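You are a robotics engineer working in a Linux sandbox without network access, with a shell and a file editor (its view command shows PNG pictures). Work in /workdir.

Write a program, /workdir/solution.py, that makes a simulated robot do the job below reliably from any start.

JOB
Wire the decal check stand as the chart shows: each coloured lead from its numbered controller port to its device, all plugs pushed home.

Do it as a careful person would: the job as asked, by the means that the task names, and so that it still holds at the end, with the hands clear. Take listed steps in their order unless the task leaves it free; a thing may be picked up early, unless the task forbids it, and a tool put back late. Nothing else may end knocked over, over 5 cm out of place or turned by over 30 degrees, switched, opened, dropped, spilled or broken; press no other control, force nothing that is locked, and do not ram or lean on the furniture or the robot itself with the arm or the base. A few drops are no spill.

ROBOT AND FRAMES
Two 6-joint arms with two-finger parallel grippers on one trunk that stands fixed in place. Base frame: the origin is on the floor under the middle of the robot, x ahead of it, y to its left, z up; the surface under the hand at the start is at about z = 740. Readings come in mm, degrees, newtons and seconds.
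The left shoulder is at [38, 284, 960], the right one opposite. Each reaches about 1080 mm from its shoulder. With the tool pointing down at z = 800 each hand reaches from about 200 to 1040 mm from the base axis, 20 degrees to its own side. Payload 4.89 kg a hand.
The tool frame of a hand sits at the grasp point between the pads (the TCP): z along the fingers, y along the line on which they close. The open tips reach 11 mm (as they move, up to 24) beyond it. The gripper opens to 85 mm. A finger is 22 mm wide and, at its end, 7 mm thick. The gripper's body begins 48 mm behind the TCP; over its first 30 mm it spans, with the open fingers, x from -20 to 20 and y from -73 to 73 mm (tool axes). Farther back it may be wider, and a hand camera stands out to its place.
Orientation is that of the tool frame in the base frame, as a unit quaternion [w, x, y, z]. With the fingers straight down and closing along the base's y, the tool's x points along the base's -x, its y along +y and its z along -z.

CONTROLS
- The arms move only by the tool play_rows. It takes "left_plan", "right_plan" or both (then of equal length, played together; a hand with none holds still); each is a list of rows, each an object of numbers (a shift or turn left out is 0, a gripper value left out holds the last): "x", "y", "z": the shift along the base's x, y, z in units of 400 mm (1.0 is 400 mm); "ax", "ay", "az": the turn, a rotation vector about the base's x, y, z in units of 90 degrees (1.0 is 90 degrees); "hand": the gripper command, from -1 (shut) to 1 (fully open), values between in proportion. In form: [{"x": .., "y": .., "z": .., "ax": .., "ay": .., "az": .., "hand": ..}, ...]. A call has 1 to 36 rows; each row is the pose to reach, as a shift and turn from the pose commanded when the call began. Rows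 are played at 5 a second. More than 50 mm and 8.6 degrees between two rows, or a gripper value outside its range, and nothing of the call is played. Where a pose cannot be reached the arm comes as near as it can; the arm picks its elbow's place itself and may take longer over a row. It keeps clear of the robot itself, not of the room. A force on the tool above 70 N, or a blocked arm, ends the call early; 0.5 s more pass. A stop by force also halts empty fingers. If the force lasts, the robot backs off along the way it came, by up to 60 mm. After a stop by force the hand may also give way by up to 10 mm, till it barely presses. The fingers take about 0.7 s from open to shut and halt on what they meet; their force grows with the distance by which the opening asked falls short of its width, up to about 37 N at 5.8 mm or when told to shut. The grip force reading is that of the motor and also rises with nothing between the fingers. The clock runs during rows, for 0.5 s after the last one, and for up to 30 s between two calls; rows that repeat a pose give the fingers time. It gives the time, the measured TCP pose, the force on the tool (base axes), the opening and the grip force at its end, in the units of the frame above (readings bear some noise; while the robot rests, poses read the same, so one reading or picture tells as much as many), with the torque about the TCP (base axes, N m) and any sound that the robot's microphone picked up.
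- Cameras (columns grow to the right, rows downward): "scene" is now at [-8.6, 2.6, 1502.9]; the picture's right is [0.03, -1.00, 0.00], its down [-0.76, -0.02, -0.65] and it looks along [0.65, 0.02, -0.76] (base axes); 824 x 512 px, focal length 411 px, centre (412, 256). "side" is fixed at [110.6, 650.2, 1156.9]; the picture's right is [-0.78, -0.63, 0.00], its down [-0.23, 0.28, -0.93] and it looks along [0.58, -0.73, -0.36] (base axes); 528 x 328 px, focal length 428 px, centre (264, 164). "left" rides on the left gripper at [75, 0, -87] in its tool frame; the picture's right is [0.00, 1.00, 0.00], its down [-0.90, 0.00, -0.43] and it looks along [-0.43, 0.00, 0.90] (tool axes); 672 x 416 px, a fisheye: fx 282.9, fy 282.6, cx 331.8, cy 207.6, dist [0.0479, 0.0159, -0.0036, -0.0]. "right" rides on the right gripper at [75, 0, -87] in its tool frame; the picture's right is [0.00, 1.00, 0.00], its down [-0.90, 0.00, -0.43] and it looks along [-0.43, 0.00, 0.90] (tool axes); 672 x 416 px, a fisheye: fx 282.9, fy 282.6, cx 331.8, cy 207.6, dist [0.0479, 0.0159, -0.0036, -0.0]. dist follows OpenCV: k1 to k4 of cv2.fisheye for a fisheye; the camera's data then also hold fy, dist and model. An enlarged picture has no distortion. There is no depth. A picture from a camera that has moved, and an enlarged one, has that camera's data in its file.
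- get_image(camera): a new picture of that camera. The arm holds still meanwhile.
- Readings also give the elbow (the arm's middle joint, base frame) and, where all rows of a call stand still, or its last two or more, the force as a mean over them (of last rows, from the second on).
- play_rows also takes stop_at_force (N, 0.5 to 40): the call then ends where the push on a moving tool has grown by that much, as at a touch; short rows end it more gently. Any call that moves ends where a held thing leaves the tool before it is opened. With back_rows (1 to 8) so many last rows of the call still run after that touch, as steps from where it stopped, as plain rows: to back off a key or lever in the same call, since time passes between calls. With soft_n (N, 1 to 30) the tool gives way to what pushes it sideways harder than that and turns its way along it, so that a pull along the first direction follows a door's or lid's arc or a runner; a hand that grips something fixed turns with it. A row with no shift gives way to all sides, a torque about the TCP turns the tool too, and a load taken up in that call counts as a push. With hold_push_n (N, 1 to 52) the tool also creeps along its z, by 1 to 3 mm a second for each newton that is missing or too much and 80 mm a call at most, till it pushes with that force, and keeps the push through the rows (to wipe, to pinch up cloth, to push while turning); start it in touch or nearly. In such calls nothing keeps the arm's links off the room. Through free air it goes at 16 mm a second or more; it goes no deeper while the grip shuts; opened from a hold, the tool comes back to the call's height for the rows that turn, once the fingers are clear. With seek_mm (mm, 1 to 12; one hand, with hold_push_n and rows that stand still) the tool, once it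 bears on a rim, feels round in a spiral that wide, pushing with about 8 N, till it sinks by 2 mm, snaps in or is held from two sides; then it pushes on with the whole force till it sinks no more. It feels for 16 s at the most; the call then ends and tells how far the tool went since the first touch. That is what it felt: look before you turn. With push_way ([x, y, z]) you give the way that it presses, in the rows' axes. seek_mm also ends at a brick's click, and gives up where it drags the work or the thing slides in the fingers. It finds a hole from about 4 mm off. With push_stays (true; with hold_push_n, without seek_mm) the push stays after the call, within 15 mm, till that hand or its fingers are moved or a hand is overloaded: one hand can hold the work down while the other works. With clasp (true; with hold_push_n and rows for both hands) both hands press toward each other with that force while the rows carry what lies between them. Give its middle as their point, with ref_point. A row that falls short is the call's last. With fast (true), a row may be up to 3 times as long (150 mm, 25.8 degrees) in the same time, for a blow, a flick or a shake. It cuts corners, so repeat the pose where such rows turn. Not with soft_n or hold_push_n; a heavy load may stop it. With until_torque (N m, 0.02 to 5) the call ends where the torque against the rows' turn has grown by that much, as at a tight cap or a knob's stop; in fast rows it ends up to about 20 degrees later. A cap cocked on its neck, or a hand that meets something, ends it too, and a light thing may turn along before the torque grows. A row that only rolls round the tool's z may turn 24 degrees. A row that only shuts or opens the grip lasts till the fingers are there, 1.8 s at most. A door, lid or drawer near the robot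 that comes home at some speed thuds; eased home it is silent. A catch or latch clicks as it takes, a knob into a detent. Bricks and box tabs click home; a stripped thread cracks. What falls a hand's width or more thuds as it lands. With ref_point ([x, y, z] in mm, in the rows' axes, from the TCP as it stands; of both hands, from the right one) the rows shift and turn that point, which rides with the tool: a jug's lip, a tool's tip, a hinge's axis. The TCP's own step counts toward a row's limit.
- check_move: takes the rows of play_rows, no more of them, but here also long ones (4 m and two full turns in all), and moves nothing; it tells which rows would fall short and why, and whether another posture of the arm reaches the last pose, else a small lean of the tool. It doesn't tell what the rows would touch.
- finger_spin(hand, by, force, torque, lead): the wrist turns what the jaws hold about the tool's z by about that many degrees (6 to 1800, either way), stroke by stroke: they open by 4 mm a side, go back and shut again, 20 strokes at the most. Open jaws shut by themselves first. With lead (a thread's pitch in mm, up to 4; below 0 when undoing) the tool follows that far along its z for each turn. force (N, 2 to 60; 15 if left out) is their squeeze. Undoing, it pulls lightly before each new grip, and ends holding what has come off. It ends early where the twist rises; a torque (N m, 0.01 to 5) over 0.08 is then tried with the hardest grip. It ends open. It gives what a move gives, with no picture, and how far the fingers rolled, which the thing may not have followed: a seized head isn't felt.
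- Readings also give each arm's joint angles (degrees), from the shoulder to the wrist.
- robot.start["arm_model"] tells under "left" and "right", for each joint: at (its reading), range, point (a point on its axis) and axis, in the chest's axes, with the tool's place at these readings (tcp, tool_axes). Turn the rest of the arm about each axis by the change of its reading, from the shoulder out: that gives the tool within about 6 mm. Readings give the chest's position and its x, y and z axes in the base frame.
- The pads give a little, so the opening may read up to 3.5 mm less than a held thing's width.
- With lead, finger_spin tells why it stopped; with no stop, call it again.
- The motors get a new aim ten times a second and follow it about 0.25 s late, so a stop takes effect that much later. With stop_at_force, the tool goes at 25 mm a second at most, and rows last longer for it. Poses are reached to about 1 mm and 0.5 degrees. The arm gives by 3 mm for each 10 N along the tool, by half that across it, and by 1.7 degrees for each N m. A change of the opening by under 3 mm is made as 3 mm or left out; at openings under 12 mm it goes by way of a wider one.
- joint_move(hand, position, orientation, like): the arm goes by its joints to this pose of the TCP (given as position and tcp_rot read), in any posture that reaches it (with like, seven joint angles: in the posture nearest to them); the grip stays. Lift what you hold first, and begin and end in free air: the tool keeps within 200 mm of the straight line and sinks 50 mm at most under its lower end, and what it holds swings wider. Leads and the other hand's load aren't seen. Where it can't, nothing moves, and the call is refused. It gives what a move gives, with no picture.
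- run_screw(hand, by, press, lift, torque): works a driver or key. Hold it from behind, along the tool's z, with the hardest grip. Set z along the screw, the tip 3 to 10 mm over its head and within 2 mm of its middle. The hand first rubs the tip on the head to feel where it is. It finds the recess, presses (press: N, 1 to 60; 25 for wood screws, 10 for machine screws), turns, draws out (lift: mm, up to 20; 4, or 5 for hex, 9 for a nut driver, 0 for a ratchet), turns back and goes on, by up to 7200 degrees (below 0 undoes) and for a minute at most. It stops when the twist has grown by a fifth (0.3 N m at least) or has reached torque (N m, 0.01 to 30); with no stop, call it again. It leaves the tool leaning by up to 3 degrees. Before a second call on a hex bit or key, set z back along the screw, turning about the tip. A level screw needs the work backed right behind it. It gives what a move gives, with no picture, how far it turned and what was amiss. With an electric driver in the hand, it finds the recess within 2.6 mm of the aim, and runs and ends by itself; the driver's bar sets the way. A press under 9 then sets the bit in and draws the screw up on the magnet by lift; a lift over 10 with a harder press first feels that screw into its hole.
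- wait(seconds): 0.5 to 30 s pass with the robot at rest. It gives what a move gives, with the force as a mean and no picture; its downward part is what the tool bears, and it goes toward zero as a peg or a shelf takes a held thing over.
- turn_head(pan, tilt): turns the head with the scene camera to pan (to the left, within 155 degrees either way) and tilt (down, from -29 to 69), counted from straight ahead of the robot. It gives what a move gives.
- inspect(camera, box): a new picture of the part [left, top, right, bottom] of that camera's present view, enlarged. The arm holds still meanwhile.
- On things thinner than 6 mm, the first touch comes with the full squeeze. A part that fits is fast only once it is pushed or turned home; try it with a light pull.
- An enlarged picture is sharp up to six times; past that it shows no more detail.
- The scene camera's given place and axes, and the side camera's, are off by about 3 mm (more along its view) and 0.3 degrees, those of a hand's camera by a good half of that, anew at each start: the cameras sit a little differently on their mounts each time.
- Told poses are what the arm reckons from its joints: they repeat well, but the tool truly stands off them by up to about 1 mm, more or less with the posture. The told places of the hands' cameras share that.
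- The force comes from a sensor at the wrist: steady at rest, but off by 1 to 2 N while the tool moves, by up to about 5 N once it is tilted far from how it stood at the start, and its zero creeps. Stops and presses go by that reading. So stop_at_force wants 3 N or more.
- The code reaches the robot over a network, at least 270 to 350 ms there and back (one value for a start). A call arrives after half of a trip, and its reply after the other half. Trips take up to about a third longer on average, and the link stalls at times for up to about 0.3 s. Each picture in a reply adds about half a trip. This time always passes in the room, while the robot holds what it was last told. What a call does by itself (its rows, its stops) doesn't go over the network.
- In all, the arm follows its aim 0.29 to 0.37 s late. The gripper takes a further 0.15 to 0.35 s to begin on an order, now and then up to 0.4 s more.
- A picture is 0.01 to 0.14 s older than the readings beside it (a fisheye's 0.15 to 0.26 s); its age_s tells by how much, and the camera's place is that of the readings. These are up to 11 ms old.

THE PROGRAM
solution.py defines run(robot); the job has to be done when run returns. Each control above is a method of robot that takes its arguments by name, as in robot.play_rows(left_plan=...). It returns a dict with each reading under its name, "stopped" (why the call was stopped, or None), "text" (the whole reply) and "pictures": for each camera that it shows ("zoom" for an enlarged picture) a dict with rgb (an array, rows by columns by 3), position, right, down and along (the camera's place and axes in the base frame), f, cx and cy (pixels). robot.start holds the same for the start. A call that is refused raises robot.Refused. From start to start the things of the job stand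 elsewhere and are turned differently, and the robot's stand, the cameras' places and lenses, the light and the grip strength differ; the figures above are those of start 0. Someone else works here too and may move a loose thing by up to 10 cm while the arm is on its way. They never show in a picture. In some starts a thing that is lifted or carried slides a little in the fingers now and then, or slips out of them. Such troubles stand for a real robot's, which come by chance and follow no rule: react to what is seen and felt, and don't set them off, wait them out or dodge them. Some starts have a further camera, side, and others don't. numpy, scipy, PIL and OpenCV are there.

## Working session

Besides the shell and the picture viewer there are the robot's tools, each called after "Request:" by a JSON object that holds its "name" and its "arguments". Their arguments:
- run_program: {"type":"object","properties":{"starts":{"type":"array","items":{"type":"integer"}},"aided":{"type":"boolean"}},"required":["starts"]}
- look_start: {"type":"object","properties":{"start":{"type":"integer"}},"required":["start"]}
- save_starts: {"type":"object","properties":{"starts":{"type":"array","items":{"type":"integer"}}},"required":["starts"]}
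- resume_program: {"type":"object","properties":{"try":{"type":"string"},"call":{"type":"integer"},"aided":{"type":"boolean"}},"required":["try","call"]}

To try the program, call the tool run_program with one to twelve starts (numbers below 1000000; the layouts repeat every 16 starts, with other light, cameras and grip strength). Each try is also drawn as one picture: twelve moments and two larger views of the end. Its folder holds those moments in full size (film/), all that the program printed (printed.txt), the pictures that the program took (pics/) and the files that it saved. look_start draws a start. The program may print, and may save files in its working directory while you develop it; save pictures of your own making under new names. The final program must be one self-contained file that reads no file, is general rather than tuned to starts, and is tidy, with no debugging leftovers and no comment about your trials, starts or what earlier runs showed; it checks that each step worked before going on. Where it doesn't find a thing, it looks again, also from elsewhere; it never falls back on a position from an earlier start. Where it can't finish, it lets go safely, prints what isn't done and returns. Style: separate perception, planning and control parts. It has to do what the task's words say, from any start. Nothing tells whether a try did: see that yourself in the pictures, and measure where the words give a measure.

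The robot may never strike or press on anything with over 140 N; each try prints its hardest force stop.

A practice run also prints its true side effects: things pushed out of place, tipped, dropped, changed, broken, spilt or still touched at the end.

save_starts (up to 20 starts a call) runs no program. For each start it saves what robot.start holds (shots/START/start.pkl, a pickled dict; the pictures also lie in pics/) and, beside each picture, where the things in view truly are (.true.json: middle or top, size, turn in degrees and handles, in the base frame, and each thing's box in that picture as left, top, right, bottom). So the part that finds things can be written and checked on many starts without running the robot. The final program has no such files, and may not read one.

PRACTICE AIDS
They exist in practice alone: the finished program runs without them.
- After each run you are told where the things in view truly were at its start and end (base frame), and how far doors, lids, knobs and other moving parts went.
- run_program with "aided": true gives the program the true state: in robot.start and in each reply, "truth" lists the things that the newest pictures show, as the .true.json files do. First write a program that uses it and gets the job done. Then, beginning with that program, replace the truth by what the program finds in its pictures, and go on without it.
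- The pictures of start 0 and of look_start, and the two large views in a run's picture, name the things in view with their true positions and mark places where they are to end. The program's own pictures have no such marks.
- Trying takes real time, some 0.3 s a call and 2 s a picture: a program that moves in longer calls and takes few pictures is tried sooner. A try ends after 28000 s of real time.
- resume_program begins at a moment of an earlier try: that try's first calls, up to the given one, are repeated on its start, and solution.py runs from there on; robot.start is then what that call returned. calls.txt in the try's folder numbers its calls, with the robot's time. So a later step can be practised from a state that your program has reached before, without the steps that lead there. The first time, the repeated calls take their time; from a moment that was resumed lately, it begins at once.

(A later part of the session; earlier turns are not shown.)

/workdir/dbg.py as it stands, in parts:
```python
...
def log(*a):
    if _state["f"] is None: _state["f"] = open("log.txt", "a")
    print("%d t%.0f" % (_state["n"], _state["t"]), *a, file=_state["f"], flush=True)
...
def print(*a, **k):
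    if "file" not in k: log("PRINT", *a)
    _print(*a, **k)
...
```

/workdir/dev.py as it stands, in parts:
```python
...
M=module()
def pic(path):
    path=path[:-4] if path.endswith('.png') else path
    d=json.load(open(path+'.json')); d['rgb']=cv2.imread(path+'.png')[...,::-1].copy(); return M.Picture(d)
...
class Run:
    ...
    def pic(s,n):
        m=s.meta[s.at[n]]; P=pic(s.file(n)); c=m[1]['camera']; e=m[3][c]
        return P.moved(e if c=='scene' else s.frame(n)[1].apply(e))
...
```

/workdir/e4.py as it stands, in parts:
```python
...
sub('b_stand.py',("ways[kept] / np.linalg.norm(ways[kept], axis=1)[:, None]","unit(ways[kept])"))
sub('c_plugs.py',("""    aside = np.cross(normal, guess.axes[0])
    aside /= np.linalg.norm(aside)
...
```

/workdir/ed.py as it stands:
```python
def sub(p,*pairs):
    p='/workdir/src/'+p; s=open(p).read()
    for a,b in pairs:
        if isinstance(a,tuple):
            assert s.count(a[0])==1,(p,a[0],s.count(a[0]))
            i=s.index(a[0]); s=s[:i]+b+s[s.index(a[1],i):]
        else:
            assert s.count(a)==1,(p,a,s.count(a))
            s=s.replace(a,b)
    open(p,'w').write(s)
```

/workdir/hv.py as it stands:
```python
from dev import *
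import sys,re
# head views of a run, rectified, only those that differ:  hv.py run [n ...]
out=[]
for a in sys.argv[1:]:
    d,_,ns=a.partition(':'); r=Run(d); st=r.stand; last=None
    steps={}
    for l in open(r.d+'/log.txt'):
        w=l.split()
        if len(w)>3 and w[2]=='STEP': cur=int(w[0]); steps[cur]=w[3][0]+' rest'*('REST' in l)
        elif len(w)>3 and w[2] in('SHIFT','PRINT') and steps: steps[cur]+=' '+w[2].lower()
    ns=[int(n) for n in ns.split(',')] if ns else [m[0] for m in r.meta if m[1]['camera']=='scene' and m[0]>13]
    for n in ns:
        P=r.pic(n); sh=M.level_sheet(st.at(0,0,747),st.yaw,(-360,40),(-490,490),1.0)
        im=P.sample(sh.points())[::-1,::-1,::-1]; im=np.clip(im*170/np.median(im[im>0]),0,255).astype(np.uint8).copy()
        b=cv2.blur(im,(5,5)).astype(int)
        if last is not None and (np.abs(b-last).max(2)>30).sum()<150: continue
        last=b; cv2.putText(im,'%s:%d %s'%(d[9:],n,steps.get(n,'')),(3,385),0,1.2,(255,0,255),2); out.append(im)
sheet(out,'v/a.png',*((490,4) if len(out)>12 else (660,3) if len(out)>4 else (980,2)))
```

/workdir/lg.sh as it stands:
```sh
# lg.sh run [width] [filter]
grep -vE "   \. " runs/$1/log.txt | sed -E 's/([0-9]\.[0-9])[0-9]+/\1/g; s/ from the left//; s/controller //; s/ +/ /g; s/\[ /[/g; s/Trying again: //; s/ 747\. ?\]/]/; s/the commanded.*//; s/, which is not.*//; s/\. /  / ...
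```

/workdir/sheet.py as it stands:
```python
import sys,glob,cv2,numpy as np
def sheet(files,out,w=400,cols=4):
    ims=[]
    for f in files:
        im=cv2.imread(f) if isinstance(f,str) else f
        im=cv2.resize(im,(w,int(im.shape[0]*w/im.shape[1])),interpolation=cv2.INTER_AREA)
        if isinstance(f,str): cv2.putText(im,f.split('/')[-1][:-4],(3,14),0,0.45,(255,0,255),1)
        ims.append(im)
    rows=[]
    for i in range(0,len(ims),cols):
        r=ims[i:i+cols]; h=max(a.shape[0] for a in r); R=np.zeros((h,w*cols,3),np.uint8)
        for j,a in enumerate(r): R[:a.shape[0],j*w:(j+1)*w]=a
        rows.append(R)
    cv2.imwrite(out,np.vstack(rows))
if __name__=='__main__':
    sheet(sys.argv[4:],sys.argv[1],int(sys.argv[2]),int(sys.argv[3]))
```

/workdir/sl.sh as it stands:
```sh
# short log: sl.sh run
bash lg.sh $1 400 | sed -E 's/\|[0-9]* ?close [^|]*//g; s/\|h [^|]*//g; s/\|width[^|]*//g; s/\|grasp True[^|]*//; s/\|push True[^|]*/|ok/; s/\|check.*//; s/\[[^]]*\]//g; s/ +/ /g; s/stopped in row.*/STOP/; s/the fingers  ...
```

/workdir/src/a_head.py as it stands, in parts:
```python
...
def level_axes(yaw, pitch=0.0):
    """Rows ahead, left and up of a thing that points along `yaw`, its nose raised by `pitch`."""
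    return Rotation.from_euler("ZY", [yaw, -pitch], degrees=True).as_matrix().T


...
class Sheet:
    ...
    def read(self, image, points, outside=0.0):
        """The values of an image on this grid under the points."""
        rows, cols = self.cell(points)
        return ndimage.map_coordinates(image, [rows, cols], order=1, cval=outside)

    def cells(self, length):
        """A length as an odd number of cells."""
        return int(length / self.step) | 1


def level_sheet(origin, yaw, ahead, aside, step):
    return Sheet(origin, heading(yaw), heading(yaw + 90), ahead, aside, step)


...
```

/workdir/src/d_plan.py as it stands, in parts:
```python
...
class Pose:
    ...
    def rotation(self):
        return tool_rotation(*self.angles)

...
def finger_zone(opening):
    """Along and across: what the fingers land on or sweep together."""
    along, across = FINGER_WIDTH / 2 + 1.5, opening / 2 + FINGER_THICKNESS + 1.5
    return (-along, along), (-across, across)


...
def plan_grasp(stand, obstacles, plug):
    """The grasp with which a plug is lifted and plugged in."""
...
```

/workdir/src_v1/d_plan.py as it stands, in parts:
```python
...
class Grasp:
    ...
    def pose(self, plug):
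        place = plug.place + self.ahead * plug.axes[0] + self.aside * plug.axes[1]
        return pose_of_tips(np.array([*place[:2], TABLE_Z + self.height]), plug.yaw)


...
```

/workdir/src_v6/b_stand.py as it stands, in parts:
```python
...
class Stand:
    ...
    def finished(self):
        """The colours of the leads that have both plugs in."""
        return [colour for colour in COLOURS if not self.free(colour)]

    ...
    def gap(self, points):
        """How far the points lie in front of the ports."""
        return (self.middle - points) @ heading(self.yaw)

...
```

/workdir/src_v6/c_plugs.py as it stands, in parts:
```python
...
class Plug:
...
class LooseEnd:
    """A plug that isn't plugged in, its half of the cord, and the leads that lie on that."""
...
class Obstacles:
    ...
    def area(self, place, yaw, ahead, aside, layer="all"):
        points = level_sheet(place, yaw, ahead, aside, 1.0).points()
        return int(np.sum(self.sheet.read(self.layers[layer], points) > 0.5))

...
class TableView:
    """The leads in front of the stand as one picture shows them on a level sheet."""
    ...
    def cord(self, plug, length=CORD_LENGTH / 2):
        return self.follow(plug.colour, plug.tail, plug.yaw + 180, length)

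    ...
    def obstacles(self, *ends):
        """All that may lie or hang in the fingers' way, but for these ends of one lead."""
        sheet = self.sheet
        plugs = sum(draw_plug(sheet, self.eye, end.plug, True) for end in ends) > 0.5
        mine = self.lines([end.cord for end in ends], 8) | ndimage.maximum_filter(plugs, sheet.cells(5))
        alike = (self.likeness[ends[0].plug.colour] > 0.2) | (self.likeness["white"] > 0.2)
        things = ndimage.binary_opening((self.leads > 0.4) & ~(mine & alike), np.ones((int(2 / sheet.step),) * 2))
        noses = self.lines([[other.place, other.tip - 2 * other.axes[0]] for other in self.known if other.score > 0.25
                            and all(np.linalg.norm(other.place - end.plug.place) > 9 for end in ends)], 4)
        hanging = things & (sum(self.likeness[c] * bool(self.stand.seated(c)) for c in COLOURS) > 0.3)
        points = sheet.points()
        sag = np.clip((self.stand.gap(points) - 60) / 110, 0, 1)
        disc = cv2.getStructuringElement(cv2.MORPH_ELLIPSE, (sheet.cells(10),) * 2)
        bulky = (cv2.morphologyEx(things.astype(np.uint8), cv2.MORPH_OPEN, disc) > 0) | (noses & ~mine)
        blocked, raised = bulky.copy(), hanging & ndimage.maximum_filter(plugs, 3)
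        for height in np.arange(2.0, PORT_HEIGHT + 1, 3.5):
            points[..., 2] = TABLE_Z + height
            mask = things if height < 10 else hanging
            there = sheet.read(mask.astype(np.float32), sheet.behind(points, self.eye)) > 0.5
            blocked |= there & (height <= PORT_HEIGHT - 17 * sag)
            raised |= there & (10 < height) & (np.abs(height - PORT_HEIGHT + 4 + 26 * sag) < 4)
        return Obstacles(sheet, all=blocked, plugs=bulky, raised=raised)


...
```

```bash
cd /workdir; cp src_v6/* src/; bash sl.sh 021_start271 | cut -c1-1500; grep -n -A45 "STEP yellow controller" runs/021_start271/log.txt | cut -c1-170 | sed -n 1,110p
```

```text
 stand -0.0|;rgbwyo 15 orange device 4 24 0.8 REST -5.6|;rgbwyo 26 orange port 4 24 0.7 REST -2.7|;rgbwyo 37 red device 6 -36 0.8|ok|;rgbwyo 51 red port 6 27 0.7|ok|;gbwyo 65 green device 5 9 0.6|ok|;gbwyo 79 green port 5 54 0.5|ok|;bwyo 93 yellow port 1 -27 0.8 REST -12.3|;bwyo 104 yellow device 1 -30 0.7 REST -6.2|;bwyo 115 blue port 2 33 0.7|ok|;bwyo 129 blue device 3 30 0.8|ok|;wyo 143 white port 3 18 0.6|ok|;wyo 157 white device 2 66 0.4|ok|;yo 171 yellow port 1 -57 0.7|DRAW 43 3.3|slid 1.3|;yo 181 yellow port 1 -75 0.6|DRAW 40 4.8|slid 2.3|;yo 190 yellow port 1 -102 0.7|DRAW 43 5.1|slid 3.1|;yo 199 yellow device 1 -51 0.7|grasp False 1.5|SHIFT 0 -12 0.0 0.2|slid 14.0|;yo 211 yellow device 1 -42 0.7|ok|;yo 225 yellow port 1 -78 0.6|233 PRINT STOP;boy 249 blue device 3 24 0.4|254 PRINT w 14.0 mm|;boy 258 blue device 3 27 0.5|263 PRINT w 14.0 mm|;boy 267 blue device 3 30 0.5|SHIFT 0 -4 0.0 0.3|slid 14.0|;boy 277 blue device 3 30 0.5|282 PRINT w 14.0 mm|;boy 286 blue device 3 39 0.5|SHIFT 0 -4 0.0 0.7|slid 14.0|;boy 296 blue device 3 30 0.5|301 PRINT w 14.0 mm|;boy 305 blue device 3 36 0.5|SHIFT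 0 6 0.0 0.9|slid 14.0|;yob 317 blue device 3 30 0.5 REST -2.9|322 PRINT w 14.0 mm|;yob 326 blue device 3 36 0.5 REST -3.0|SHIFT 0 14 0.0 1.0|slid 14.0|;yob 336 blue device 3 39 0.5 REST -2.8|341 PRINT w 14.0 mm|;yob 345 yellow port 1 -81 0.7|ok|;ob 359 orange port 4 27 0.6|grasp False 3.3|SHIFT 0 -20 0.0 0.2|slid 13.5|;ob 369 orange port 4 24 0.7|ok|;ob 383 orange device 4 -60 0.8|o
107:93 t255 STEP yellow controller port 1 [486.2 -56.8 747. ] -27 0.8 REST [-64.1 -39.9   0. ] -12.3
108-94 t262   . 18 ([484.7, -56.8, 855.9], [0.5, 0.5, 0.0], 85.3)
109-95 t262 close [-0.4 -0.7  0. ] 0 0.85
110-95 t262 grasp True 0.0
111-96 t266   . 7 ([482.2, -56.3, 801.5], [0.4, 0.3, 0.0], 26.0)
112-97 t269   . 11 ([482.1, -56.2, 765.3], [0.3, 0.2, 0.4], 26.0)
113-98 t271   . 4 ([482.1, -56.2, 765.2], [0.2, -0.2, 0.2], 13.5)
114-98 t271 width 13.5
115-99 t277   . 8 ([417.8, -95.4, 789.4], [0.3, 0.0, -0.1], 13.5)
116-100 t279   . 7 ([417.6, -95.5, 765.7], [0.9, 0.0, 0.2], 13.5)
117-101 t282   . 4 ([417.6, -95.5, 765.7], [0.8, 0.3, 0.2], 23.1)
118-102 t285   . 5 ([418.1, -95.3, 810.5], [0.8, -0.3, -0.2], 23.1)
119-103 t290   . 20 ([519.6, 559.5, 1119.6], [0.4, -0.3, -0.3], 23.1)
120-104 t290 order blue white yellow orange
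121-104 t290 STEP yellow device 1 from the left [516.1 -14.9 747. ] -30 0.74 REST [ -48.2 -103.9    0. ] -6.2
122-105 t297   . 17 ([514.5, -15.2, 855.9], [0.5, 0.2, 0.5], 85.3)
123-106 t297 close [ 0.4 -1.4  0. ] 0 0.87
124-106 t297 grasp True 0.0
125-107 t300   . 7 ([512.8, -14.7, 801.3], [0.5, -0.2, 0.5], 25.5)
126-108 t303   . 11 ([512.8, -14.6, 765.8], [0.2, -0.1, 0.4], 25.5)
127-109 t306   . 4 ([512.7, -14.6, 766.0], [0.0, -0.2, 0.4], 14.0)
128-109 t306 width 14.0
129-110 t314   . 10 ([463.9, -117.2, 790.3], [0.2, -0.2, 0.2], 14.0)
130-111 t316   . 8 ([464.1, -117.6, 765.8], [0.1, 0.1, 1.3], 14.0)
131-112 t319   . 4 ([464.1, -117.6, 765.8], [0.3, 0.0, 0.5], 24.4)
132-113 t322   . 5 ([463.8, -117.4, 810.6], [0.6, -0.2, -0.2], 24.4)
133-114 t327   . 20 ([519.9, 559.5, 1119.6], [0.1, -0.5, 0.1], 24.4)
134-115 t327 order blue white yellow orange
135-115 t327 STEP blue controller port 2 [451.8  45.7 747. ] 33 0.78
136-116 t334   . 18 ([450.7, 45.1, 855.6], [0.2, -0.3, 0.9], 85.3)
137-117 t334 close [-1.2  0.9  0. ] 0 0.84
138-117 t334 grasp True 0.0
139-118 t338   . 7 ([447.7, 44.1, 800.8], [0.1, -0.2, 0.7], 29.6)
140-119 t341   . 11 ([447.1, 44.4, 765.0], [0.1, -0.4, 0.3], 29.6)
141-120 t344   . 4 ([447.4, 44.3, 765.1], [0.7, -0.4, 0.8], 17.9)
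142-120 t344 width 17.9
143-121 t354   . 15 ([549.6, -59.8, 787.2], [0.1, -0.1, 0.4], 17.9)
144-122 t354 held [-0.5 -0.   0. ] 0.22 -2.0
145-123 t357   . 2 ([553.1, -59.9, 786.2], [0.1, -0.8, 0.1], 17.9)
146-124 t362   . 10 ([566.7, -59.9, 787.6], [-1.9, -1.2, -1.0], 17.9) the right tool went since the first touch: [8.1, -0.2, 1.9] heard: snap stopped in row 10 (right han
147-125 t362 held [-0.2  0.2  0. ] 0.19 4.0
148-125 t362 push True 1.7 -5
149-126 t365   . 4 ([566.7, -59.9, 787.6], [-0.1, -0.6, -0.1], 28.1)
150-127 t368   . 5 ([566.6, -60.0, 832.3], [0.0, -0.6, -0.6], 28.1)
151-128 t373   . 17 ([520.3, -580.3, 1119.8], [0.4, -0.3, 0.4], 28.1)
152-129 t373 order blue white yellow orange
--
207:171 t512 STEP yellow controller port 1 [ 447.1 -136.9  747. ] -57 0.72
208-171 t512 DRAW 43 [338.4  25.4 764.8] [ -1.2 234.9   0. ] 3.3
209-172 t519   . 19 ([338.6, 26.6, 850.0], [-0.1, -0.6, 0.4], 84.8)
210-173 t522   . 7 ([338.7, 25.1, 801.2], [-0.1, -0.6, 0.7], 15.1)
211-174 t525   . 11 ([338.8, 25.0, 764.9], [0.2, -0.3, 0.7], 15.1)
212-175 t527   . 4 ([338.7, 25.1, 765.3], [-0.2, -0.1, 1.4], 2.9)
213-175 t527 width 2.9
214-176 t536   . 36 ([338.2, 158.2, 783.9], [0.1, -0.8, 0.2], 1.6)
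215-177 t542   . 28 ([337.3, 259.8, 769.8], [0.0, -1.2, 0.9], 1.3)
216-177 t542 slid [0. 0. 0.] 1.3
217-178 t544   . 4 ([337.4, 259.8, 769.9], [0.3, -0.6, 0.6], 11.2)
218-179 t552   . 12 ([337.2, 260.3, 920.0], [0.0, -0.3, 0.0], 11.2)
219-180 t557   . 22 ([520.3, -580.2, 1120.9], [0.6, -0.2, 0.4], 11.2)
220-181 t557 order yellow orange
221:181 t557 STEP yellow controller port 1 [420.1  41.1 747. ] -75 0.65
222-181 t557 DRAW 40 [405.6 225.5 764.8] [-68.4  14.9   0. ] 4.8
223-182 t565   . 23 ([405.4, 226.2, 850.3], [-0.2, -0.6, 1.3], 85.3)
224-183 t567   . 7 ([405.7, 225.5, 800.8], [-0.1, -0.5, 0.7], 14.3)
225-184 t570   . 11 ([405.7, 225.5, 765.2], [0.0, -0.3, 0.4], 14.3)
226-185 t572   . 4 ([405.7, 225.5, 765.3], [-0.4, -0.5, 1.2], 2.9)
227-185 t572 width 2.9
228-186 t578   . 25 ([337.4, 239.7, 769.9], [0.4, -0.8, 1.0], 2.3)
229-186 t578 slid [0. 0. 0.] 2.3
230-187 t581   . 4 ([337.4, 239.7, 769.9], [0.0, -0.2, 0.8], 12.5)
231-188 t588   . 12 ([336.8, 239.8, 919.8], [0.1, -0.4, -0.3], 12.5)
232-189 t593   . 22 ([520.4, -580.7, 1119.9], [-0.2, -0.4, 0.4], 12.5)
233-190 t593 order yellow orange
234:190 t593 STEP yellow controller port 1 [368.2  45.5 747. ] -102 0.74
235-190 t593 DRAW 43 [337.9 245.2 764.8] [-0.7 55.2  0. ] 5.1
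236-191 t601   . 24 ([337.0, 245.8, 850.0], [-0.1, -0.8, 1.1], 85.3)
237-192 t604   . 7 ([337.9, 244.9, 801.1], [0.0, 0.1, 0.9], 15.1)
238-193 t607   . 11 ([338.1, 245.2, 764.8], [-0.4, -0.3, 1.0], 15.1)
239-194 t609   . 4 ([338.1, 245.1, 764.8], [0.0, -0.8, 1.0], 3.1)
240-194 t609 width 3.1
241-195 t615   . 22 ([337.8, 300.5, 769.9], [-0.1, -1.2, 0.6], 3.1)
242-195 t615 slid [0. 0. 0.] 3.1
243-196 t617   . 4 ([337.8, 300.4, 770.0], [-0.1, -0.5, 0.7], 13.3)
244-197 t624   . 12 ([337.4, 300.0, 920.4], [0.0, -0.2, 0.2], 13.3)
245-198 t630   . 23 ([520.0, -580.3, 1120.3], [-0.1, 0.2, 0.7], 13.3)
246-199 t630 order yellow orange
247-199 t630 STEP yellow device 1 from the left [422.9 126.5 747. ] -51 0.73
248-200 t636   . 14 ([422.6, 127.6, 855.4], [0.2, -0.3, 1.0], 85.3)
249-201 t636 close [-0.2 -2.5  0. ] -3 0.88
250-201 t636 grasp False 1.58
251-201 t636 SHIFT 0 -12 [-14.7  20.2   0. ] 0.0 0.2
252-202 t641   . 14 ([520.1, 559.9, 1119.6], [-0.5, 0.0, 0.2], 85.3)
253-203 t646   . 20 ([414.8, 134.9, 850.8], [0.1, -0.3, 1.1], 85.3)
254-204 t648   . 7 ([415.9, 133.7, 801.9], [0.2, 0.1, 1.0], 25.5)
255-205 t652   . 11 ([416.0, 133.6, 766.1], [-0.1, -0.3, 1.1], 25.5)
256-206 t654   . 4 ([416.0, 133.6, 766.1], [-0.2, -0.3, 1.2], 14.0)
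257-206 t654 width 14.0
258-207 t656   . 9 ([401.2, 154.0, 767.2], [0.0, -0.7, 0.7], 14.0)
259-207 t656 slid [0. 0. 0.] 14.0
260-208 t659   . 4 ([401.3, 153.9, 767.2], [0.1, -1.0, 0.6], 24.4)
261-209 t666   . 12 ([400.7, 154.4, 916.8], [-0.6, -0.2, 0.1], 24.4)
262-210 t671   . 20 ([519.8, -580.6, 1120.0], [0.2, 0.3, 0.8], 24.4)
263-211 t671 order yellow orange
264-211 t671 STEP yellow device 1 from the left [424.3 130.  747. ] -42 0.77
265-212 t677   . 14 ([423.2, 131.0, 855.1], [-0.1, 0.3, 1.0], 85.3)
266-213 t677 close [-0.8 -1.7  0. ] -3 0.86
267-213 t677 grasp True 0.15
268-214 t680   . 7 ([422.5, 133.2, 800.7], [0.6, 0.6, 1.1], 24.4)
269-215 t684   . 11 ([423.0, 133.0, 765.0], [0.7, 0.4, 0.6], 24.4)
```

```bash
cd /workdir; awk '$1>=225 && $1<=249' runs/021_start271/log.txt | cut -c1-220; python3 hv.py runs/021_start271:171,181,190,199,211,225,249
```

```text
225 t715 order yellow orange
225 t715 STEP yellow controller port 1 [389.4  75.3 747. ] -78 0.6
226 t721   . 19 ([388.8, 76.5, 855.9], [-0.4, -0.6, 1.0], 84.8)
227 t721 close [-2.   0.2  0. ] -3 0.68
227 t721 grasp True 0.92
228 t725   . 7 ([386.3, 79.4, 804.6], [0.0, -0.7, 0.5], 26.5)
229 t728   . 11 ([386.4, 79.5, 768.9], [0.3, -0.4, 1.3], 26.5)
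230 t731   . 4 ([386.4, 79.6, 769.5], [-0.3, -0.8, 3.8], 14.0)
230 t731 width 14.0
231 t743   . 17 ([538.9, -20.0, 797.4], [0.2, -0.4, 0.5], 13.5) stopped in row 17 (right hand): the force on the tool changed by as much as was asked; the commanded pose now lies on the row's line, as far along as 
232 t753   . 16 ([387.1, 79.9, 794.4], [0.4, -1.1, 1.0], 13.5)
233 t756   . 8 ([387.0, 79.8, 770.4], [0.2, -1.0, 1.8], 13.5) stopped in row 8 (right hand): the force on the tool changed by as much as was asked; the commanded pose now lies on the row's line, as far along as t
233 t756 PRINT Trying again: stopped in row 17 (right hand): the force on the tool changed by as much as was asked; the commanded pose now lies on the row's line, as far along as the tool got.
234 t758   . 4 ([387.4, 79.6, 770.5], [1.9, -1.3, 1.2], 22.9)
235 t763   . 12 ([388.4, 78.8, 863.2], [4.2, -1.8, -1.0], 23.7) stopped in row 8 (right hand): the force on the tool changed by as much as was asked; the commanded pose now lies on the row's line, as far along as t
235 t763 caught [ 4.2 -1.8 -1. ]
236 t767   . 7 ([392.3, 77.5, 785.8], [0.0, -1.2, 0.6], 23.1)
237 t769   . 4 ([392.4, 77.5, 785.9], [0.5, -1.2, 0.4], 33.3)
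238 t774   . 11 ([394.5, 76.5, 864.5], [3.8, -1.6, -0.9], 33.5) stopped in row 7 (right hand): the force on the tool changed by as much as was asked; the commanded pose now lies on the row's line, as far along as t
238 t774 caught [ 3.8 -1.6 -0.9]
239 t778   . 7 ([407.9, 71.4, 786.1], [-0.1, -0.7, 0.8], 33.3)
240 t780   . 4 ([407.9, 71.4, 786.2], [0.4, -0.6, 0.9], 53.3)
241 t785   . 11 ([408.0, 70.9, 871.6], [0.4, -0.7, 0.4], 53.3) heard: pop stopped in row 7 (right hand): the force on the tool changed by as much as was asked; the commanded pose now lies on the row's line, as far along 
241 t785 caught [ 0.4 -0.7  0.4]
242 t790   . 7 ([416.0, 58.8, 785.0], [0.0, -0.9, 0.5], 53.3)
243 t792   . 4 ([415.9, 58.9, 785.1], [0.3, -0.5, 0.9], 83.2)
244 t797   . 20 ([520.0, -579.6, 1119.8], [0.4, -0.5, 1.2], 83.2)
246 t802   . 15 ([543.0, 74.4, 880.0], [-0.2, 0.4, 0.4], 85.3)
247 t802 check blue device 3 from the left -0.0 -10.0
248 t806   . 15 ([520.1, 559.8, 1120.3], [-0.3, 0.2, 0.2], 85.3)
249 t806 order blue orange yellow
249 t806 STEP blue device 3 from the left [525.4  86.  747. ] 24 0.49
```

View /workdir/v/a.png

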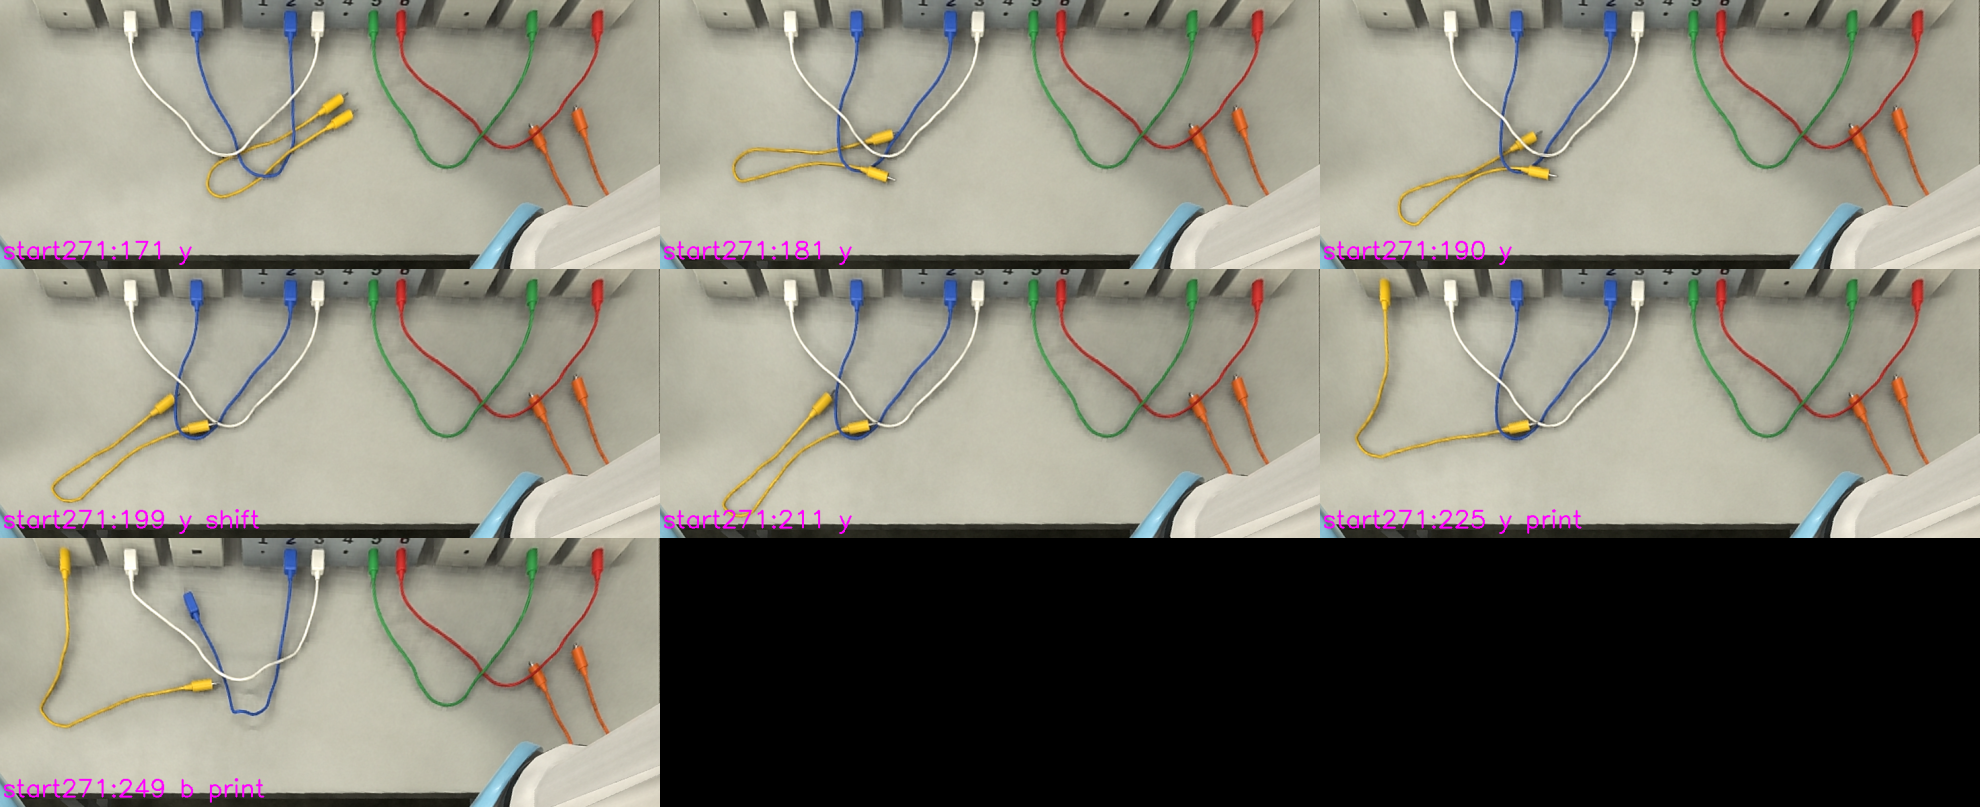

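```bash
cd /workdir; cat dev.py | head -60; python3 - <<'E'
import glob,re,collections
st=collections.defaultdict(lambda:[0,0]); out=[]
for d in sorted(glob.glob('runs/01[3-9]*')+glob.glob('runs/02[01]*')):
    try: L=open(d+'/log.txt').read().split('\n')
    except: continue
    for i,l in enumerate(L):
        w=l.split()
        if len(w)>4 and w[2]=='grasp' and w[3]=='True':
            c=float(w[4]); j=i+1; ev=[]
            while j<len(L) and ' order ' not in L[j]:
                if 'PRINT Try' in L[j]: ev.append(L[j].split('again:')[1][:30])
                if 'heard: pop' in L[j]: ev.append('POP')
                if 'caught' in L[j]: ev.append('caught')
                if 'SHIFT' in L[j]: ev=None;break
                j+=1
            if ev is None: continue
            k=min(int(c/0.2),6); st[k][0]+=1; st[k][1]+=bool(ev)
            if ev and not any('14.0 mm' in e for e in ev): out.append((d[5:],w[0],c,ev))
print({round(k*.2,1):v for k,v in sorted(st.items())})
for o in out: print(o)
E
```

```text
import glob,json,cv2,numpy as np,types,sys
def build(parts=None):
    src=''.join(open(f).read() for f in sorted(glob.glob('/workdir/src/*.py')))
    return src
def module():
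    import os; t='/workdir/_m.%d'%os.getpid(); open(t,'w').write(build()); os.replace(t,'/workdir/_m.py')
    sys.dont_write_bytecode=True
    import importlib,_m; return _m
M=module()
def pic(path):
    path=path[:-4] if path.endswith('.png') else path
    d=json.load(open(path+'.json')); d['rgb']=cv2.imread(path+'.png')[...,::-1].copy(); return M.Picture(d)
from sheet import sheet
np.set_printoptions(precision=2,suppress=True,linewidth=200)
def pics(d):
    return [pic(p) for p in sorted(glob.glob(d+'/pics/*.png')) if not p.split('/')[-1].startswith('000')]
import pickle
class Run:
    def __init__(s,d):
        s.d=d if d.startswith('runs') else 'runs/'+d
        s.meta=pickle.load(open(s.d+'/pics.pkl','rb'))
        s.files=[p for p in sorted(glob.glob(s.d+'/pics/*.png')) if not p.split('/')[-1].startswith('000')]
        s.at={m[0]:i for i,m in enumerate(s.meta)}
        d=pickle.load(open(s.d+'/stand.pkl','rb'))
        ports=[M.Port(n,[k for k in M.KINDS if k.name==kn][0],pl,sb,c) for n,kn,pl,sb,c in d['ports']]
        s.stand=M.Stand(d['middle'],d['yaw'],ports[:6],ports[6:])
    def file(s,n): return s.files[s.at[n]]
    def frame(s,n):
        m=s.meta[s.at[n]]; p,q=m[2][m[1]['camera']]; return np.array(p),M.Rotation.from_quat(np.roll(q,-1))
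    def truth(s,n): return s.meta[s.at[n]][4]
    def pic(s,n):
        m=s.meta[s.at[n]]; P=pic(s.file(n)); c=m[1]['camera']; e=m[3][c]
        return P.moved(e if c=='scene' else s.frame(n)[1].apply(e))
    def crop(s,n,box=None):
        im=cv2.imread(s.file(n)); m=s.meta[s.at[n]][1]
        if box: im=im[box[1]:box[3],box[0]:box[2]]
        elif m['camera']!='scene' and 'box' not in m: im=im[60:340,192:472]
        im=cv2.resize(im,None,fx=2,fy=2) if im.shape[1]<400 else im.copy()
        cv2.putText(im,'%s:%d'%(s.d[9:],n),(3,22),0,0.8,(255,0,255),2); return im
{0.0: [919, 68], 0.2: [3, 0], 0.4: [19, 6], 0.6: [45, 14], 0.8: [34, 13], 1.0: [4, 2], 1.2: [1, 0]}
('013_start16', '111', 0.87, [' the fingers stopped at 21.6 m'])
('013_start16', '120', 0.57, [' the fingers stopped at 21.3 m'])
('013_start20', '259', 0.47, [' stopped in row 4 (left hand):'])
('013_start20', '271', 0.79, ['POP'])
('013_start20', '332', 0.0, ['POP'])
('013_start20', '387', 0.88, ['POP'])
('013_start20', '455', 0.92, [' stopped in row 1 (left hand):'])
('013_start20', '466', 0.79, [' something lies in the fingers'])
('013_start20', '474', 0.61, [' something lies in the fingers'])
('013_start20', '482', 0.15, [' something lies in the fingers'])
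('013_start20', '722', 0.54, [' the fingers stopped at 2.9 mm'])
('013_start20', '750', 0.52, [' the fingers stopped at 22.8 m'])
('013_start21', '247', 0.0, [' stopped in row 22 (left hand)'])
('013_start21', '259', 0.82, [' stopped in row 21 (left hand)'])
('013_start21', '271', 0.82, [' stopped in row 21 (left hand)'])
('013_start28', '100', 0.1, [' stopped in row 5 (right hand)', 'caught', 'caught'])
('013_start37', '208', 0.0, [' stopped in row 22 (left hand)'])
('013_start37', '220', 0.1, [' stopped in row 22 (left hand)'])
('013_start37', '232', 0.73, [' stopped in row 21 (left hand)'])
('013_start45', '249', 0.15, ['caught'])
('013_start53', '168', 0.75, ['POP'])
('013_start53', '242', 0.72, ['POP', ' stopped in row 18 (left hand)'])
('013_start53', '283', 0.0, [' stopped in row 19 (left hand)'])
('013_start53', '305', 0.15, [' stopped in row 17 (left hand)'])
('013_start53', '327', 0.1, ['POP'])
('013_start53', '406', 0.65, [' the fingers stopped at 14.1 m'])
('013_start53', '415', 0.65, [' the fingers stopped at 14.1 m'])
('013_start53', '424', 0.59, [' the fingers stopped at 14.1 m'])
('013_start53', '454', 0.99, [' the fingers stopped at 14.1 m'])
('013_start53', '463', 0.74, [' the fingers stopped at 14.1 m'])
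('013_start53', '482', 0.1, [' the fingers stopped at 14.1 m'])
('013_start53', '501', 0.0, [' the fingers stopped at 14.1 m'])
('013_start53', '520', 0.0, [' the fingers stopped at 14.1 m'])
('013_start53', '539', 0.0, [' the fingers stopped at 14.1 m'])
('013_start53', '558', 0.0, [' the fingers stopped at 14.1 m'])
('013_start53', '587', 0.0, [' the fingers stopped at 14.1 m'])
('013_start53', '596', 0.0, [' the fingers stopped at 14.1 m'])
('013_start53', '615', 0.0, [' the fingers stopped at 14.1 m'])
('013_start53', '634', 0.0, [' the fingers stopped at 14.1 m'])
('013_start53', '653', 0.1, [' the fingers stopped at 14.1 m'])
('013_start53', '672', 0.58, [' something lies in the fingers'])
('013_start53', '690', 0.0, [' the fingers stopped at 14.1 m'])
('013_start53', '709', 0.0, [' the fingers stopped at 14.1 m'])
('013_start53', '728', 0.0, [' the fingers stopped at 14.1 m'])
('013_start53', '747', 0.0, [' the fingers stopped at 14.1 m'])
('013_start53', '766', 0.0, [' the fingers stopped at 14.1 m'])
('013_start53', '785', 0.0, [' the fingers stopped at 14.1 m'])
('013_start69', '168', 0.87, [' stopped in row 3 (right hand)'])
('013_start69', '180', 1.13, ['POP'])
('013_start69', '293', 0.0, [' stopped in row 20 (left hand)'])
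('013_start69', '305', 0.0, [' stopped in row 20 (left hand)'])
('013_start69', '318', 0.0, [' stopped in row 20 (left hand)'])
('014_start120', '151', 0.0, [' something lies in the fingers'])
('014_start120', '159', 0.0, [' something lies in the fingers'])
('014_start125', '151', 0.92, [' stopped in row 5 (right hand)', 'POP'])
('014_start125', '311', 1.1, [' stopped in row 6 (right hand)', 'caught', 'caught'])
('014_start125', '355', 0.0, ['POP', ' stopped in row 6 (right hand)'])
('014_start125', '395', 0.1, [' something lies in the fingers'])
('014_start128', '84', 0.15, [' something lies in the fingers'])
('014_start128', '92', 0.1, [' something lies in the fingers'])
('014_start149', '154', 0.0, [" the blue plug didn't go into "])
('014_start149', '276', 0.85, [' something lies in the fingers'])
('015_start136', '190', 0.15, [' something lies in the fingers'])
('015_start136', '199', 0.0, [' something lies in the fingers'])
('015_start136', '208', 0.0, [' something lies in the fingers'])
('015_start141', '131', 0.0, [" the orange plug didn't go int"])
('015_start144', '224', 0.84, [" the yellow plug didn't go int"])
('015_start144', '254', 0.9, [" the yellow plug didn't go int"])
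('015_start157', '247', 0.67, [' the fingers stopped at 7.9 mm'])
('015_start165', '199', 0.9, [' the fingers stopped at 19.5 m'])
('017_start53', '4', 0.72, [' a flat plug stood on its side'])
('017_start53', '17', 0.15, [' a flat plug stood on its side', 'caught'])
('019_start53', '4', 0.72, [' the fingers stopped at 14.1 m'])
('019_start53', '15', 0.0, [' the fingers stopped at 14.1 m'])
('020_start253', '311', 0.67, ['POP', ' the fingers stopped at 0.0 mm'])
('021_start269', '139', 0.0, [' stopped in row 5 (left hand):'])
('021_start269', '251', 0.67, [' something lies in the fingers'])
('021_start271', '227', 0.92, [' stopped in row 17 (right hand', 'caught', 'caught', 'POP', 'caught'])
('021_start271', '251', 0.0, [' the fingers stopped at 14.0 m'])
('021_start271', '260', 0.0, [' the fingers stopped at 14.0 m'])
('021_start271', '279', 0.0, [' the fingers stopped at 14.0 m'])
('021_start271', '298', 0.0, [' the fingers stopped at 14.0 m'])
('021_start271', '319', 0.0, [' the fingers stopped at 14.0 m'])
('021_start271', '338', 0.0, [' the fingers stopped at 14.0 m'])
('021_start271', '411', 0.0, [' the fingers stopped at 14.0 m'])
('021_start271', '430', 0.0, [' the fingers stopped at 14.0 m'])
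('021_start271', '451', 0.0, [' the fingers stopped at 14.0 m'])
('021_start271', '472', 0.0, [' the fingers stopped at 14.0 m'])
('021_start271', '493', 0.0, [' the fingers stopped at 14.0 m'])
('021_start271', '512', 0.0, [' the fingers stopped at 14.0 m'])
('021_start271', '531', 0.0, [' the fingers stopped at 14.0 m'])
('021_start271', '552', 0.0, [' the fingers stopped at 14.0 m'])
('021_start271', '571', 0.0, [' the fingers stopped at 14.0 m'])
('021_start271', '592', 0.0, [' the fingers stopped at 14.0 m'])
('021_start271', '611', 0.0, [' the fingers stopped at 14.0 m'])
('021_start271', '630', 0.0, [' the fingers stopped at 14.0 m'])
('021_start271', '651', 0.0, [' the fingers stopped at 14.0 m'])
('021_start271', '670', 0.0, [' the fingers stopped at 14.0 m'])
('021_start271', '691', 0.0, [' the fingers stopped at 14.0 m'])
('021_start271', '712', 0.0, [' the fingers stopped at 14.0 m'])
('021_start271', '733', 0.0, [' the fingers stopped at 14.0 m'])
('021_start271', '754', 0.0, [' the fingers stopped at 14.0 m'])
('021_start271', '775', 0.0, [' the fingers stopped at 14.0 m'])
```

```bash
cd /workdir; cat > t17.py <<'E'
from dev import *
import re
rows=[];ims=[]
for d in sorted(glob.glob('runs/01[3-6]*')+glob.glob('runs/018*')+glob.glob('runs/02[01]*')):
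    try: L=open(d+'/log.txt').read().split('\n'); r=Run(d)
    except: continue
    st=r.stand; st.room=300; port=None
    for i,l in enumerate(L):
        w=l.split()
        if len(w)<4: continue
        if w[2]=='order':
            for p in st.ports:
                if p.colour not in w[3:]: p.done=True
                elif all(q.done for q in st.ports if q.colour==p.colour): 
                    pass
        if w[2]=='STEP':
            port=[p for p in st.ports if p.name in l][0]; port.done=False
            place=np.array(re.search(r'\[([^]]*)\] (-?\d+)',l).group(1).split(),float); yaw=float(re.search(r'\[([^]]*)\] (-?\d+)',l).group(2))
        if w[2]=='close':
            m=re.search(r'\[([^]]*)\] (-?\d+)',l); place=place+np.array(m.group(1).split(),float); yaw+=float(m.group(2))
        if w[2]=='push' and w[3]=='True': port.done=True
        if w[2]=='grasp' and w[3]=='True' and float(w[4])>=0.4 and int(w[0]) in r.at:
            j=i+1; ev=[]
            while j<len(L) and ' order ' not in L[j]:
                if 'PRINT Try' in L[j]: ev.append(L[j].split('again:')[1][:30])
                if 'heard: pop' in L[j]: ev.append('POP')
                if 'SHIFT' in L[j]: ev=None;break
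                j+=1
            if ev is None or any('14.' in e for e in ev): continue
            n=int(w[0]); sh=M.level_sheet(place,yaw,(-135,70),(-85,85),0.5)
            v=M.TableView(r.pic(n),sh,st); plug=M.Plug(port.colour,port.kind,place,M.level_axes(yaw),0.8)
            end=M.LooseEnd(plug,v.cord(plug,100)); ob=v.obstacles(end); g=M.plan_grasp(st,ob,plug)
            fast=sum((v.likeness[c] for c in st.finished() if c!=port.colour),np.zeros(sh.shape))>0.4
            ob.layers['fast']=fast.astype(np.float32)
            tips=g.pose.position+g.pose.rotation.apply([0,0,24])
            a=ob.area(tips,yaw,*M.finger_zone(g.opening),'fast'); b=ob.area(place,yaw,(-26,15+port.kind.nose),(-port.kind.width/2-3,port.kind.width/2+3),'fast')
            rows.append((d[5:],n,float(w[4]),g.free,round(g.cost,2),a,b,round(float(st.gap(place))),ev))
for x in sorted(rows,key=lambda x:x[5]): print(*x)
E
python3 t17.py
```

```text
013_start16 75 0.8 True 0.81 0 0 160 []
013_start16 111 0.87 True 0.88 0 0 122 [' the fingers stopped at 21.6 m']
013_start16 120 0.57 True 0.58 0 0 122 [' the fingers stopped at 21.3 m']
013_start20 387 0.88 False 3.11 0 0 113 ['POP']
013_start20 722 0.54 True 0.51 0 0 22 [' the fingers stopped at 2.9 mm']
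013_start20 750 0.52 True 0.52 0 0 25 [' the fingers stopped at 22.8 m']
013_start20 769 0.78 True 0.76 0 0 55 []
013_start25 17 0.62 True 0.61 0 0 165 []
013_start28 17 0.8 True 0.81 0 0 202 []
013_start28 75 0.88 True 0.92 0 0 207 []
013_start29 153 0.76 True 0.76 0 0 121 []
013_start31 185 0.55 True 0.55 0 0 137 []
013_start45 153 0.72 True 0.72 0 0 119 []
013_start45 181 0.56 True 0.15 0 0 152 []
013_start53 168 0.75 False 3.2 0 0 104 ['POP']
013_start53 672 0.58 True 0.47 0 0 76 [' something lies in the fingers']
013_start69 168 0.87 False 3.65 0 0 102 [' stopped in row 3 (right hand)']
013_start69 180 1.13 False 4.65 0 0 104 ['POP']
014_start120 28 0.83 True 0.83 0 0 118 []
014_start120 101 0.63 True 0.63 0 0 157 []
014_start120 115 0.49 True 0.49 0 0 212 []
014_start124 17 0.77 True 0.78 0 0 201 []
014_start128 50 0.71 True 0.71 0 0 117 []
014_start128 128 0.74 True 0.72 0 0 167 []
015_start136 28 0.79 True 0.81 0 0 117 []
015_start136 101 0.69 True 0.7 0 0 168 []
015_start136 115 0.7 True 0.71 0 0 176 []
015_start137 135 0.8 True 0.8 0 0 169 []
015_start137 146 0.64 True 0.67 0 0 164 []
015_start137 179 0.62 True 0.1 0 0 58 []
015_start140 17 0.82 True 0.8 0 0 202 []
015_start140 165 0.6 True 0.55 0 0 109 []
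015_start140 176 0.57 True 0.1 0 0 89 []
015_start143 197 0.6 True 0.55 0 0 132 []
015_start144 39 0.73 True 0.72 0 0 167 []
015_start144 50 0.69 True 0.66 0 0 155 []
015_start144 156 0.88 True 0.89 0 0 121 []
015_start144 224 0.84 True 0.84 0 0 195 [" the yellow plug didn't go int"]
015_start144 254 0.9 False 2.62 0 0 188 [" the yellow plug didn't go int"]
018_start0 63 1.12 True 1.12 0 0 119 []
018_start0 145 0.75 True 0.75 0 0 165 []
020_start205 131 0.59 True 0.59 0 0 108 []
020_start224 39 1.33 True 1.33 0 0 115 []
020_start236 17 0.78 True 0.8 0 0 200 []
021_start221 153 0.75 True 0.75 0 0 120 []
021_start268 17 0.8 True 0.79 0 0 200 []
021_start269 163 0.69 True 0.69 0 0 120 []
021_start271 159 0.73 True 0.7 0 0 133 []
020_start224 255 0.76 True 0.78 2 7 160 []
013_start20 474 0.61 True 0.6 7 0 68 [' something lies in the fingers']
020_start224 172 0.6 True 0.6 10 0 107 []
015_start140 293 0.6 True 0.0 12 0 224 []
013_start28 174 0.59 True 0.6 13 3 155 []
014_start128 139 0.56 True 0.54 17 9 153 []
020_start253 311 0.67 True 0.65 17 20 120 ['POP', ' the fingers stopped at 0.0 mm']
018_start0 227 0.73 True 0.72 19 8 147 []
013_start29 248 0.71 True 0.69 21 0 105 []
021_start253 206 0.6 True 0.59 33 40 185 []
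020_start205 255 0.65 True 0.62 35 12 162 []
013_start28 188 0.86 False 2.43 45 53 82 []
013_start20 466 0.79 False 2.32 47 0 69 [' something lies in the fingers']
013_start31 199 0.9 False 2.77 47 58 121 []
015_start157 247 0.67 True 0.66 48 3 162 [' the fingers stopped at 7.9 mm']
020_start236 251 0.63 True 0.63 49 122 195 []
014_start128 329 0.6 True 0.6 55 0 164 []
015_start148 259 0.86 True 0.86 59 101 199 []
013_start21 271 0.82 True 0.81 60 28 202 [' stopped in row 21 (left hand)']
020_start236 233 0.95 True 0.95 60 20 179 []
013_start21 259 0.82 True 0.81 62 19 201 [' stopped in row 21 (left hand)']
013_start37 232 0.73 True 0.73 62 69 177 [' stopped in row 21 (left hand)']
015_start165 199 0.9 True 0.89 64 58 184 [' the fingers stopped at 19.5 m']
021_start268 254 0.75 True 0.74 65 53 153 []
014_start127 245 0.9 True 0.86 66 10 150 []
013_start53 242 0.72 True 0.73 68 109 152 ['POP', ' stopped in row 18 (left hand)']
013_start20 259 0.47 False 2.33 69 98 86 [' stopped in row 4 (left hand):']
021_start269 260 0.79 True 0.78 69 52 214 []
013_start25 247 0.77 True 0.78 77 56 205 []
014_start149 284 0.75 True 0.75 77 41 183 []
020_start244 258 0.95 True 0.95 78 55 208 []
021_start269 251 0.67 True 0.83 80 63 208 [' something lies in the fingers']
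013_start20 271 0.79 False 3.44 84 107 83 ['POP']
013_start20 181 0.89 False 3.08 91 15 107 []
021_start260 191 1.14 True 1.15 94 16 204 []
013_start17 173 0.79 True 0.8 96 64 160 []
015_start144 358 0.77 True 0.78 99 70 194 []
015_start129 173 0.8 True 0.8 100 72 166 []
020_start229 255 0.83 True 0.83 107 26 203 []
013_start16 290 0.85 True 0.85 108 90 136 []
021_start271 227 0.92 False 1.91 112 90 198 [' stopped in row 17 (right hand', 'POP']
020_start212 264 0.9 True 0.89 114 76 201 []
013_start20 528 0.94 False 4.01 117 52 82 []
014_start125 151 0.92 True 0.94 117 126 133 [' stopped in row 5 (right hand)', 'POP']
014_start125 311 1.1 True 1.1 122 136 163 [' stopped in row 6 (right hand)']
014_start149 276 0.85 True 0.86 127 9 183 [' something lies in the fingers']
013_start20 455 0.92 False 6.49 130 173 87 [' stopped in row 1 (left hand):']
015_start165 259 0.94 True 0.95 130 68 199 []
```

```bash
cd /workdir; python3 - <<'E'
import glob,collections
c=collections.Counter()
for d in sorted(glob.glob('runs/01[3-6]*')+glob.glob('runs/018*')+glob.glob('runs/02[01]*')):
    try: L=open(d+'/log.txt').read().split('\n')
    except: continue
    cur=None
    for l in L:
        w=l.split()
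        if len(w)<3: continue
        if w[2]=='grasp': cur='grasp'
        if w[2] in('SHIFT','DRAW'): cur=w[2]; c[cur]+=1; cl=l
        if w[2]=='check': cur='check'
        if 'heard:' in l and 'pop' in l.split('heard:')[1][:20]: c[cur+'pop']+=1; print(d,w[0],cur,cl if cur in('SHIFT','DRAW') else '')
print(c)
E
```

```text
runs/013_start20 275 grasp 
runs/013_start20 336 grasp 
runs/013_start20 394 grasp 
runs/013_start20 702 SHIFT 698 t2029 SHIFT 9 -58 [-39.5   6.3   0. ] 2.7 12.6
runs/013_start53 172 grasp 
runs/013_start53 246 grasp 
runs/013_start53 331 grasp 
runs/013_start69 184 grasp 
runs/014_start125 157 grasp 
runs/014_start125 359 grasp 
runs/020_start253 338 check 
runs/021_start271 241 grasp 
Counter({'SHIFT': 170, 'DRAW': 59, 'grasppop': 10, 'SHIFTpop': 1, 'checkpop': 1})
```

```bash
cd /workdir; python3 - <<'E'
from ed import sub
sub('c_plugs.py',('hanging & ndimage.maximum_filter(plugs, 3)','hanging & ndimage.maximum_filter(plugs, sheet.cells(5))'))
E
sed -i 's/and float(w\[4\])>=0.4 and/and (float(w[4])>=0.4 or i%7==0) and/' t17.py; python3 t17.py | awk '{print $1,$2,$3,$4,$5,$7,$9,$10,$11}' | awk '$3>=0.4&&$6>0 || $4=="False"' | sort -k6,6n | cut -c1-70 | pr -2 -t -w 150
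```

```text
013_start20 387 0.88 False 3.11 0 ['POP']				   021_start269 260 0.79 True 0.59 52 []
013_start20 466 0.79 False 2.32 0 [' something lies			   013_start28 188 0.86 False 2.43 53 []
013_start53 168 0.75 False 3.2 0 ['POP']				   021_start268 254 0.75 True 0.56 53 []
013_start69 168 0.87 False 3.65 0 [' stopped in				   020_start244 258 0.95 True 0.81 55 []
013_start69 180 1.13 False 4.65 0 ['POP']				   013_start25 247 0.77 True 0.69 56 []
015_start144 254 0.9 False 2.62 0 [" the yellow				   013_start31 199 0.9 False 2.8 58 []
013_start28 174 0.59 True 0.6 3 []					   015_start165 199 0.9 True 0.89 58 [' the fingers
015_start157 247 0.67 True 0.66 3 [' the fingers			   021_start269 251 0.67 False 2.23 63 [' something lies
020_start224 255 0.76 True 0.94 7 []					   013_start17 173 0.79 False 2.78 64 []
018_start0 227 0.73 True 0.72 8 []					   015_start165 259 0.94 False 2.69 68 []
014_start128 139 0.56 True 0.68 9 []					   013_start37 232 0.73 False 2.47 69 [' stopped in
014_start149 276 0.85 True 0.86 9 [' something lies			   015_start144 358 0.77 False 2.58 70 []
014_start127 245 0.9 False 2.45 10 []					   015_start129 173 0.8 False 2.83 72 []
020_start205 255 0.65 True 0.62 12 []					   020_start212 264 0.9 True 0.86 76 []
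013_start20 181 0.89 False 3.08 15 []					   013_start16 290 0.85 False 3.27 90 []
021_start260 191 1.14 False 2.92 16 []					   021_start271 227 0.92 False 1.89 90 [' stopped in
013_start21 259 0.82 True 0.66 19 [' stopped in				   013_start20 259 0.47 False 2.33 98 [' stopped in
020_start236 233 0.95 False 2.72 20 []					   015_start148 259 0.86 True 0.78 101 []
020_start253 311 0.67 True 0.65 20 ['POP', ' the			   013_start20 271 0.79 False 3.44 107 ['POP']
020_start229 255 0.83 True 0.83 26 []					   013_start53 242 0.72 True 0.73 109 ['POP', ' stopped
013_start21 271 0.82 False 2.49 28 [' stopped in			   020_start236 251 0.63 True 0.63 122 []
021_start253 206 0.6 True 0.59 40 []					   014_start125 151 0.92 False 3.43 126 [' stopped in
014_start149 284 0.75 True 0.75 41 []					   014_start125 311 1.1 False 3.52 136 [' stopped in
013_start20 528 0.94 False 4.01 52 []					   013_start20 455 0.92 False 6.49 173 [' stopped in
```

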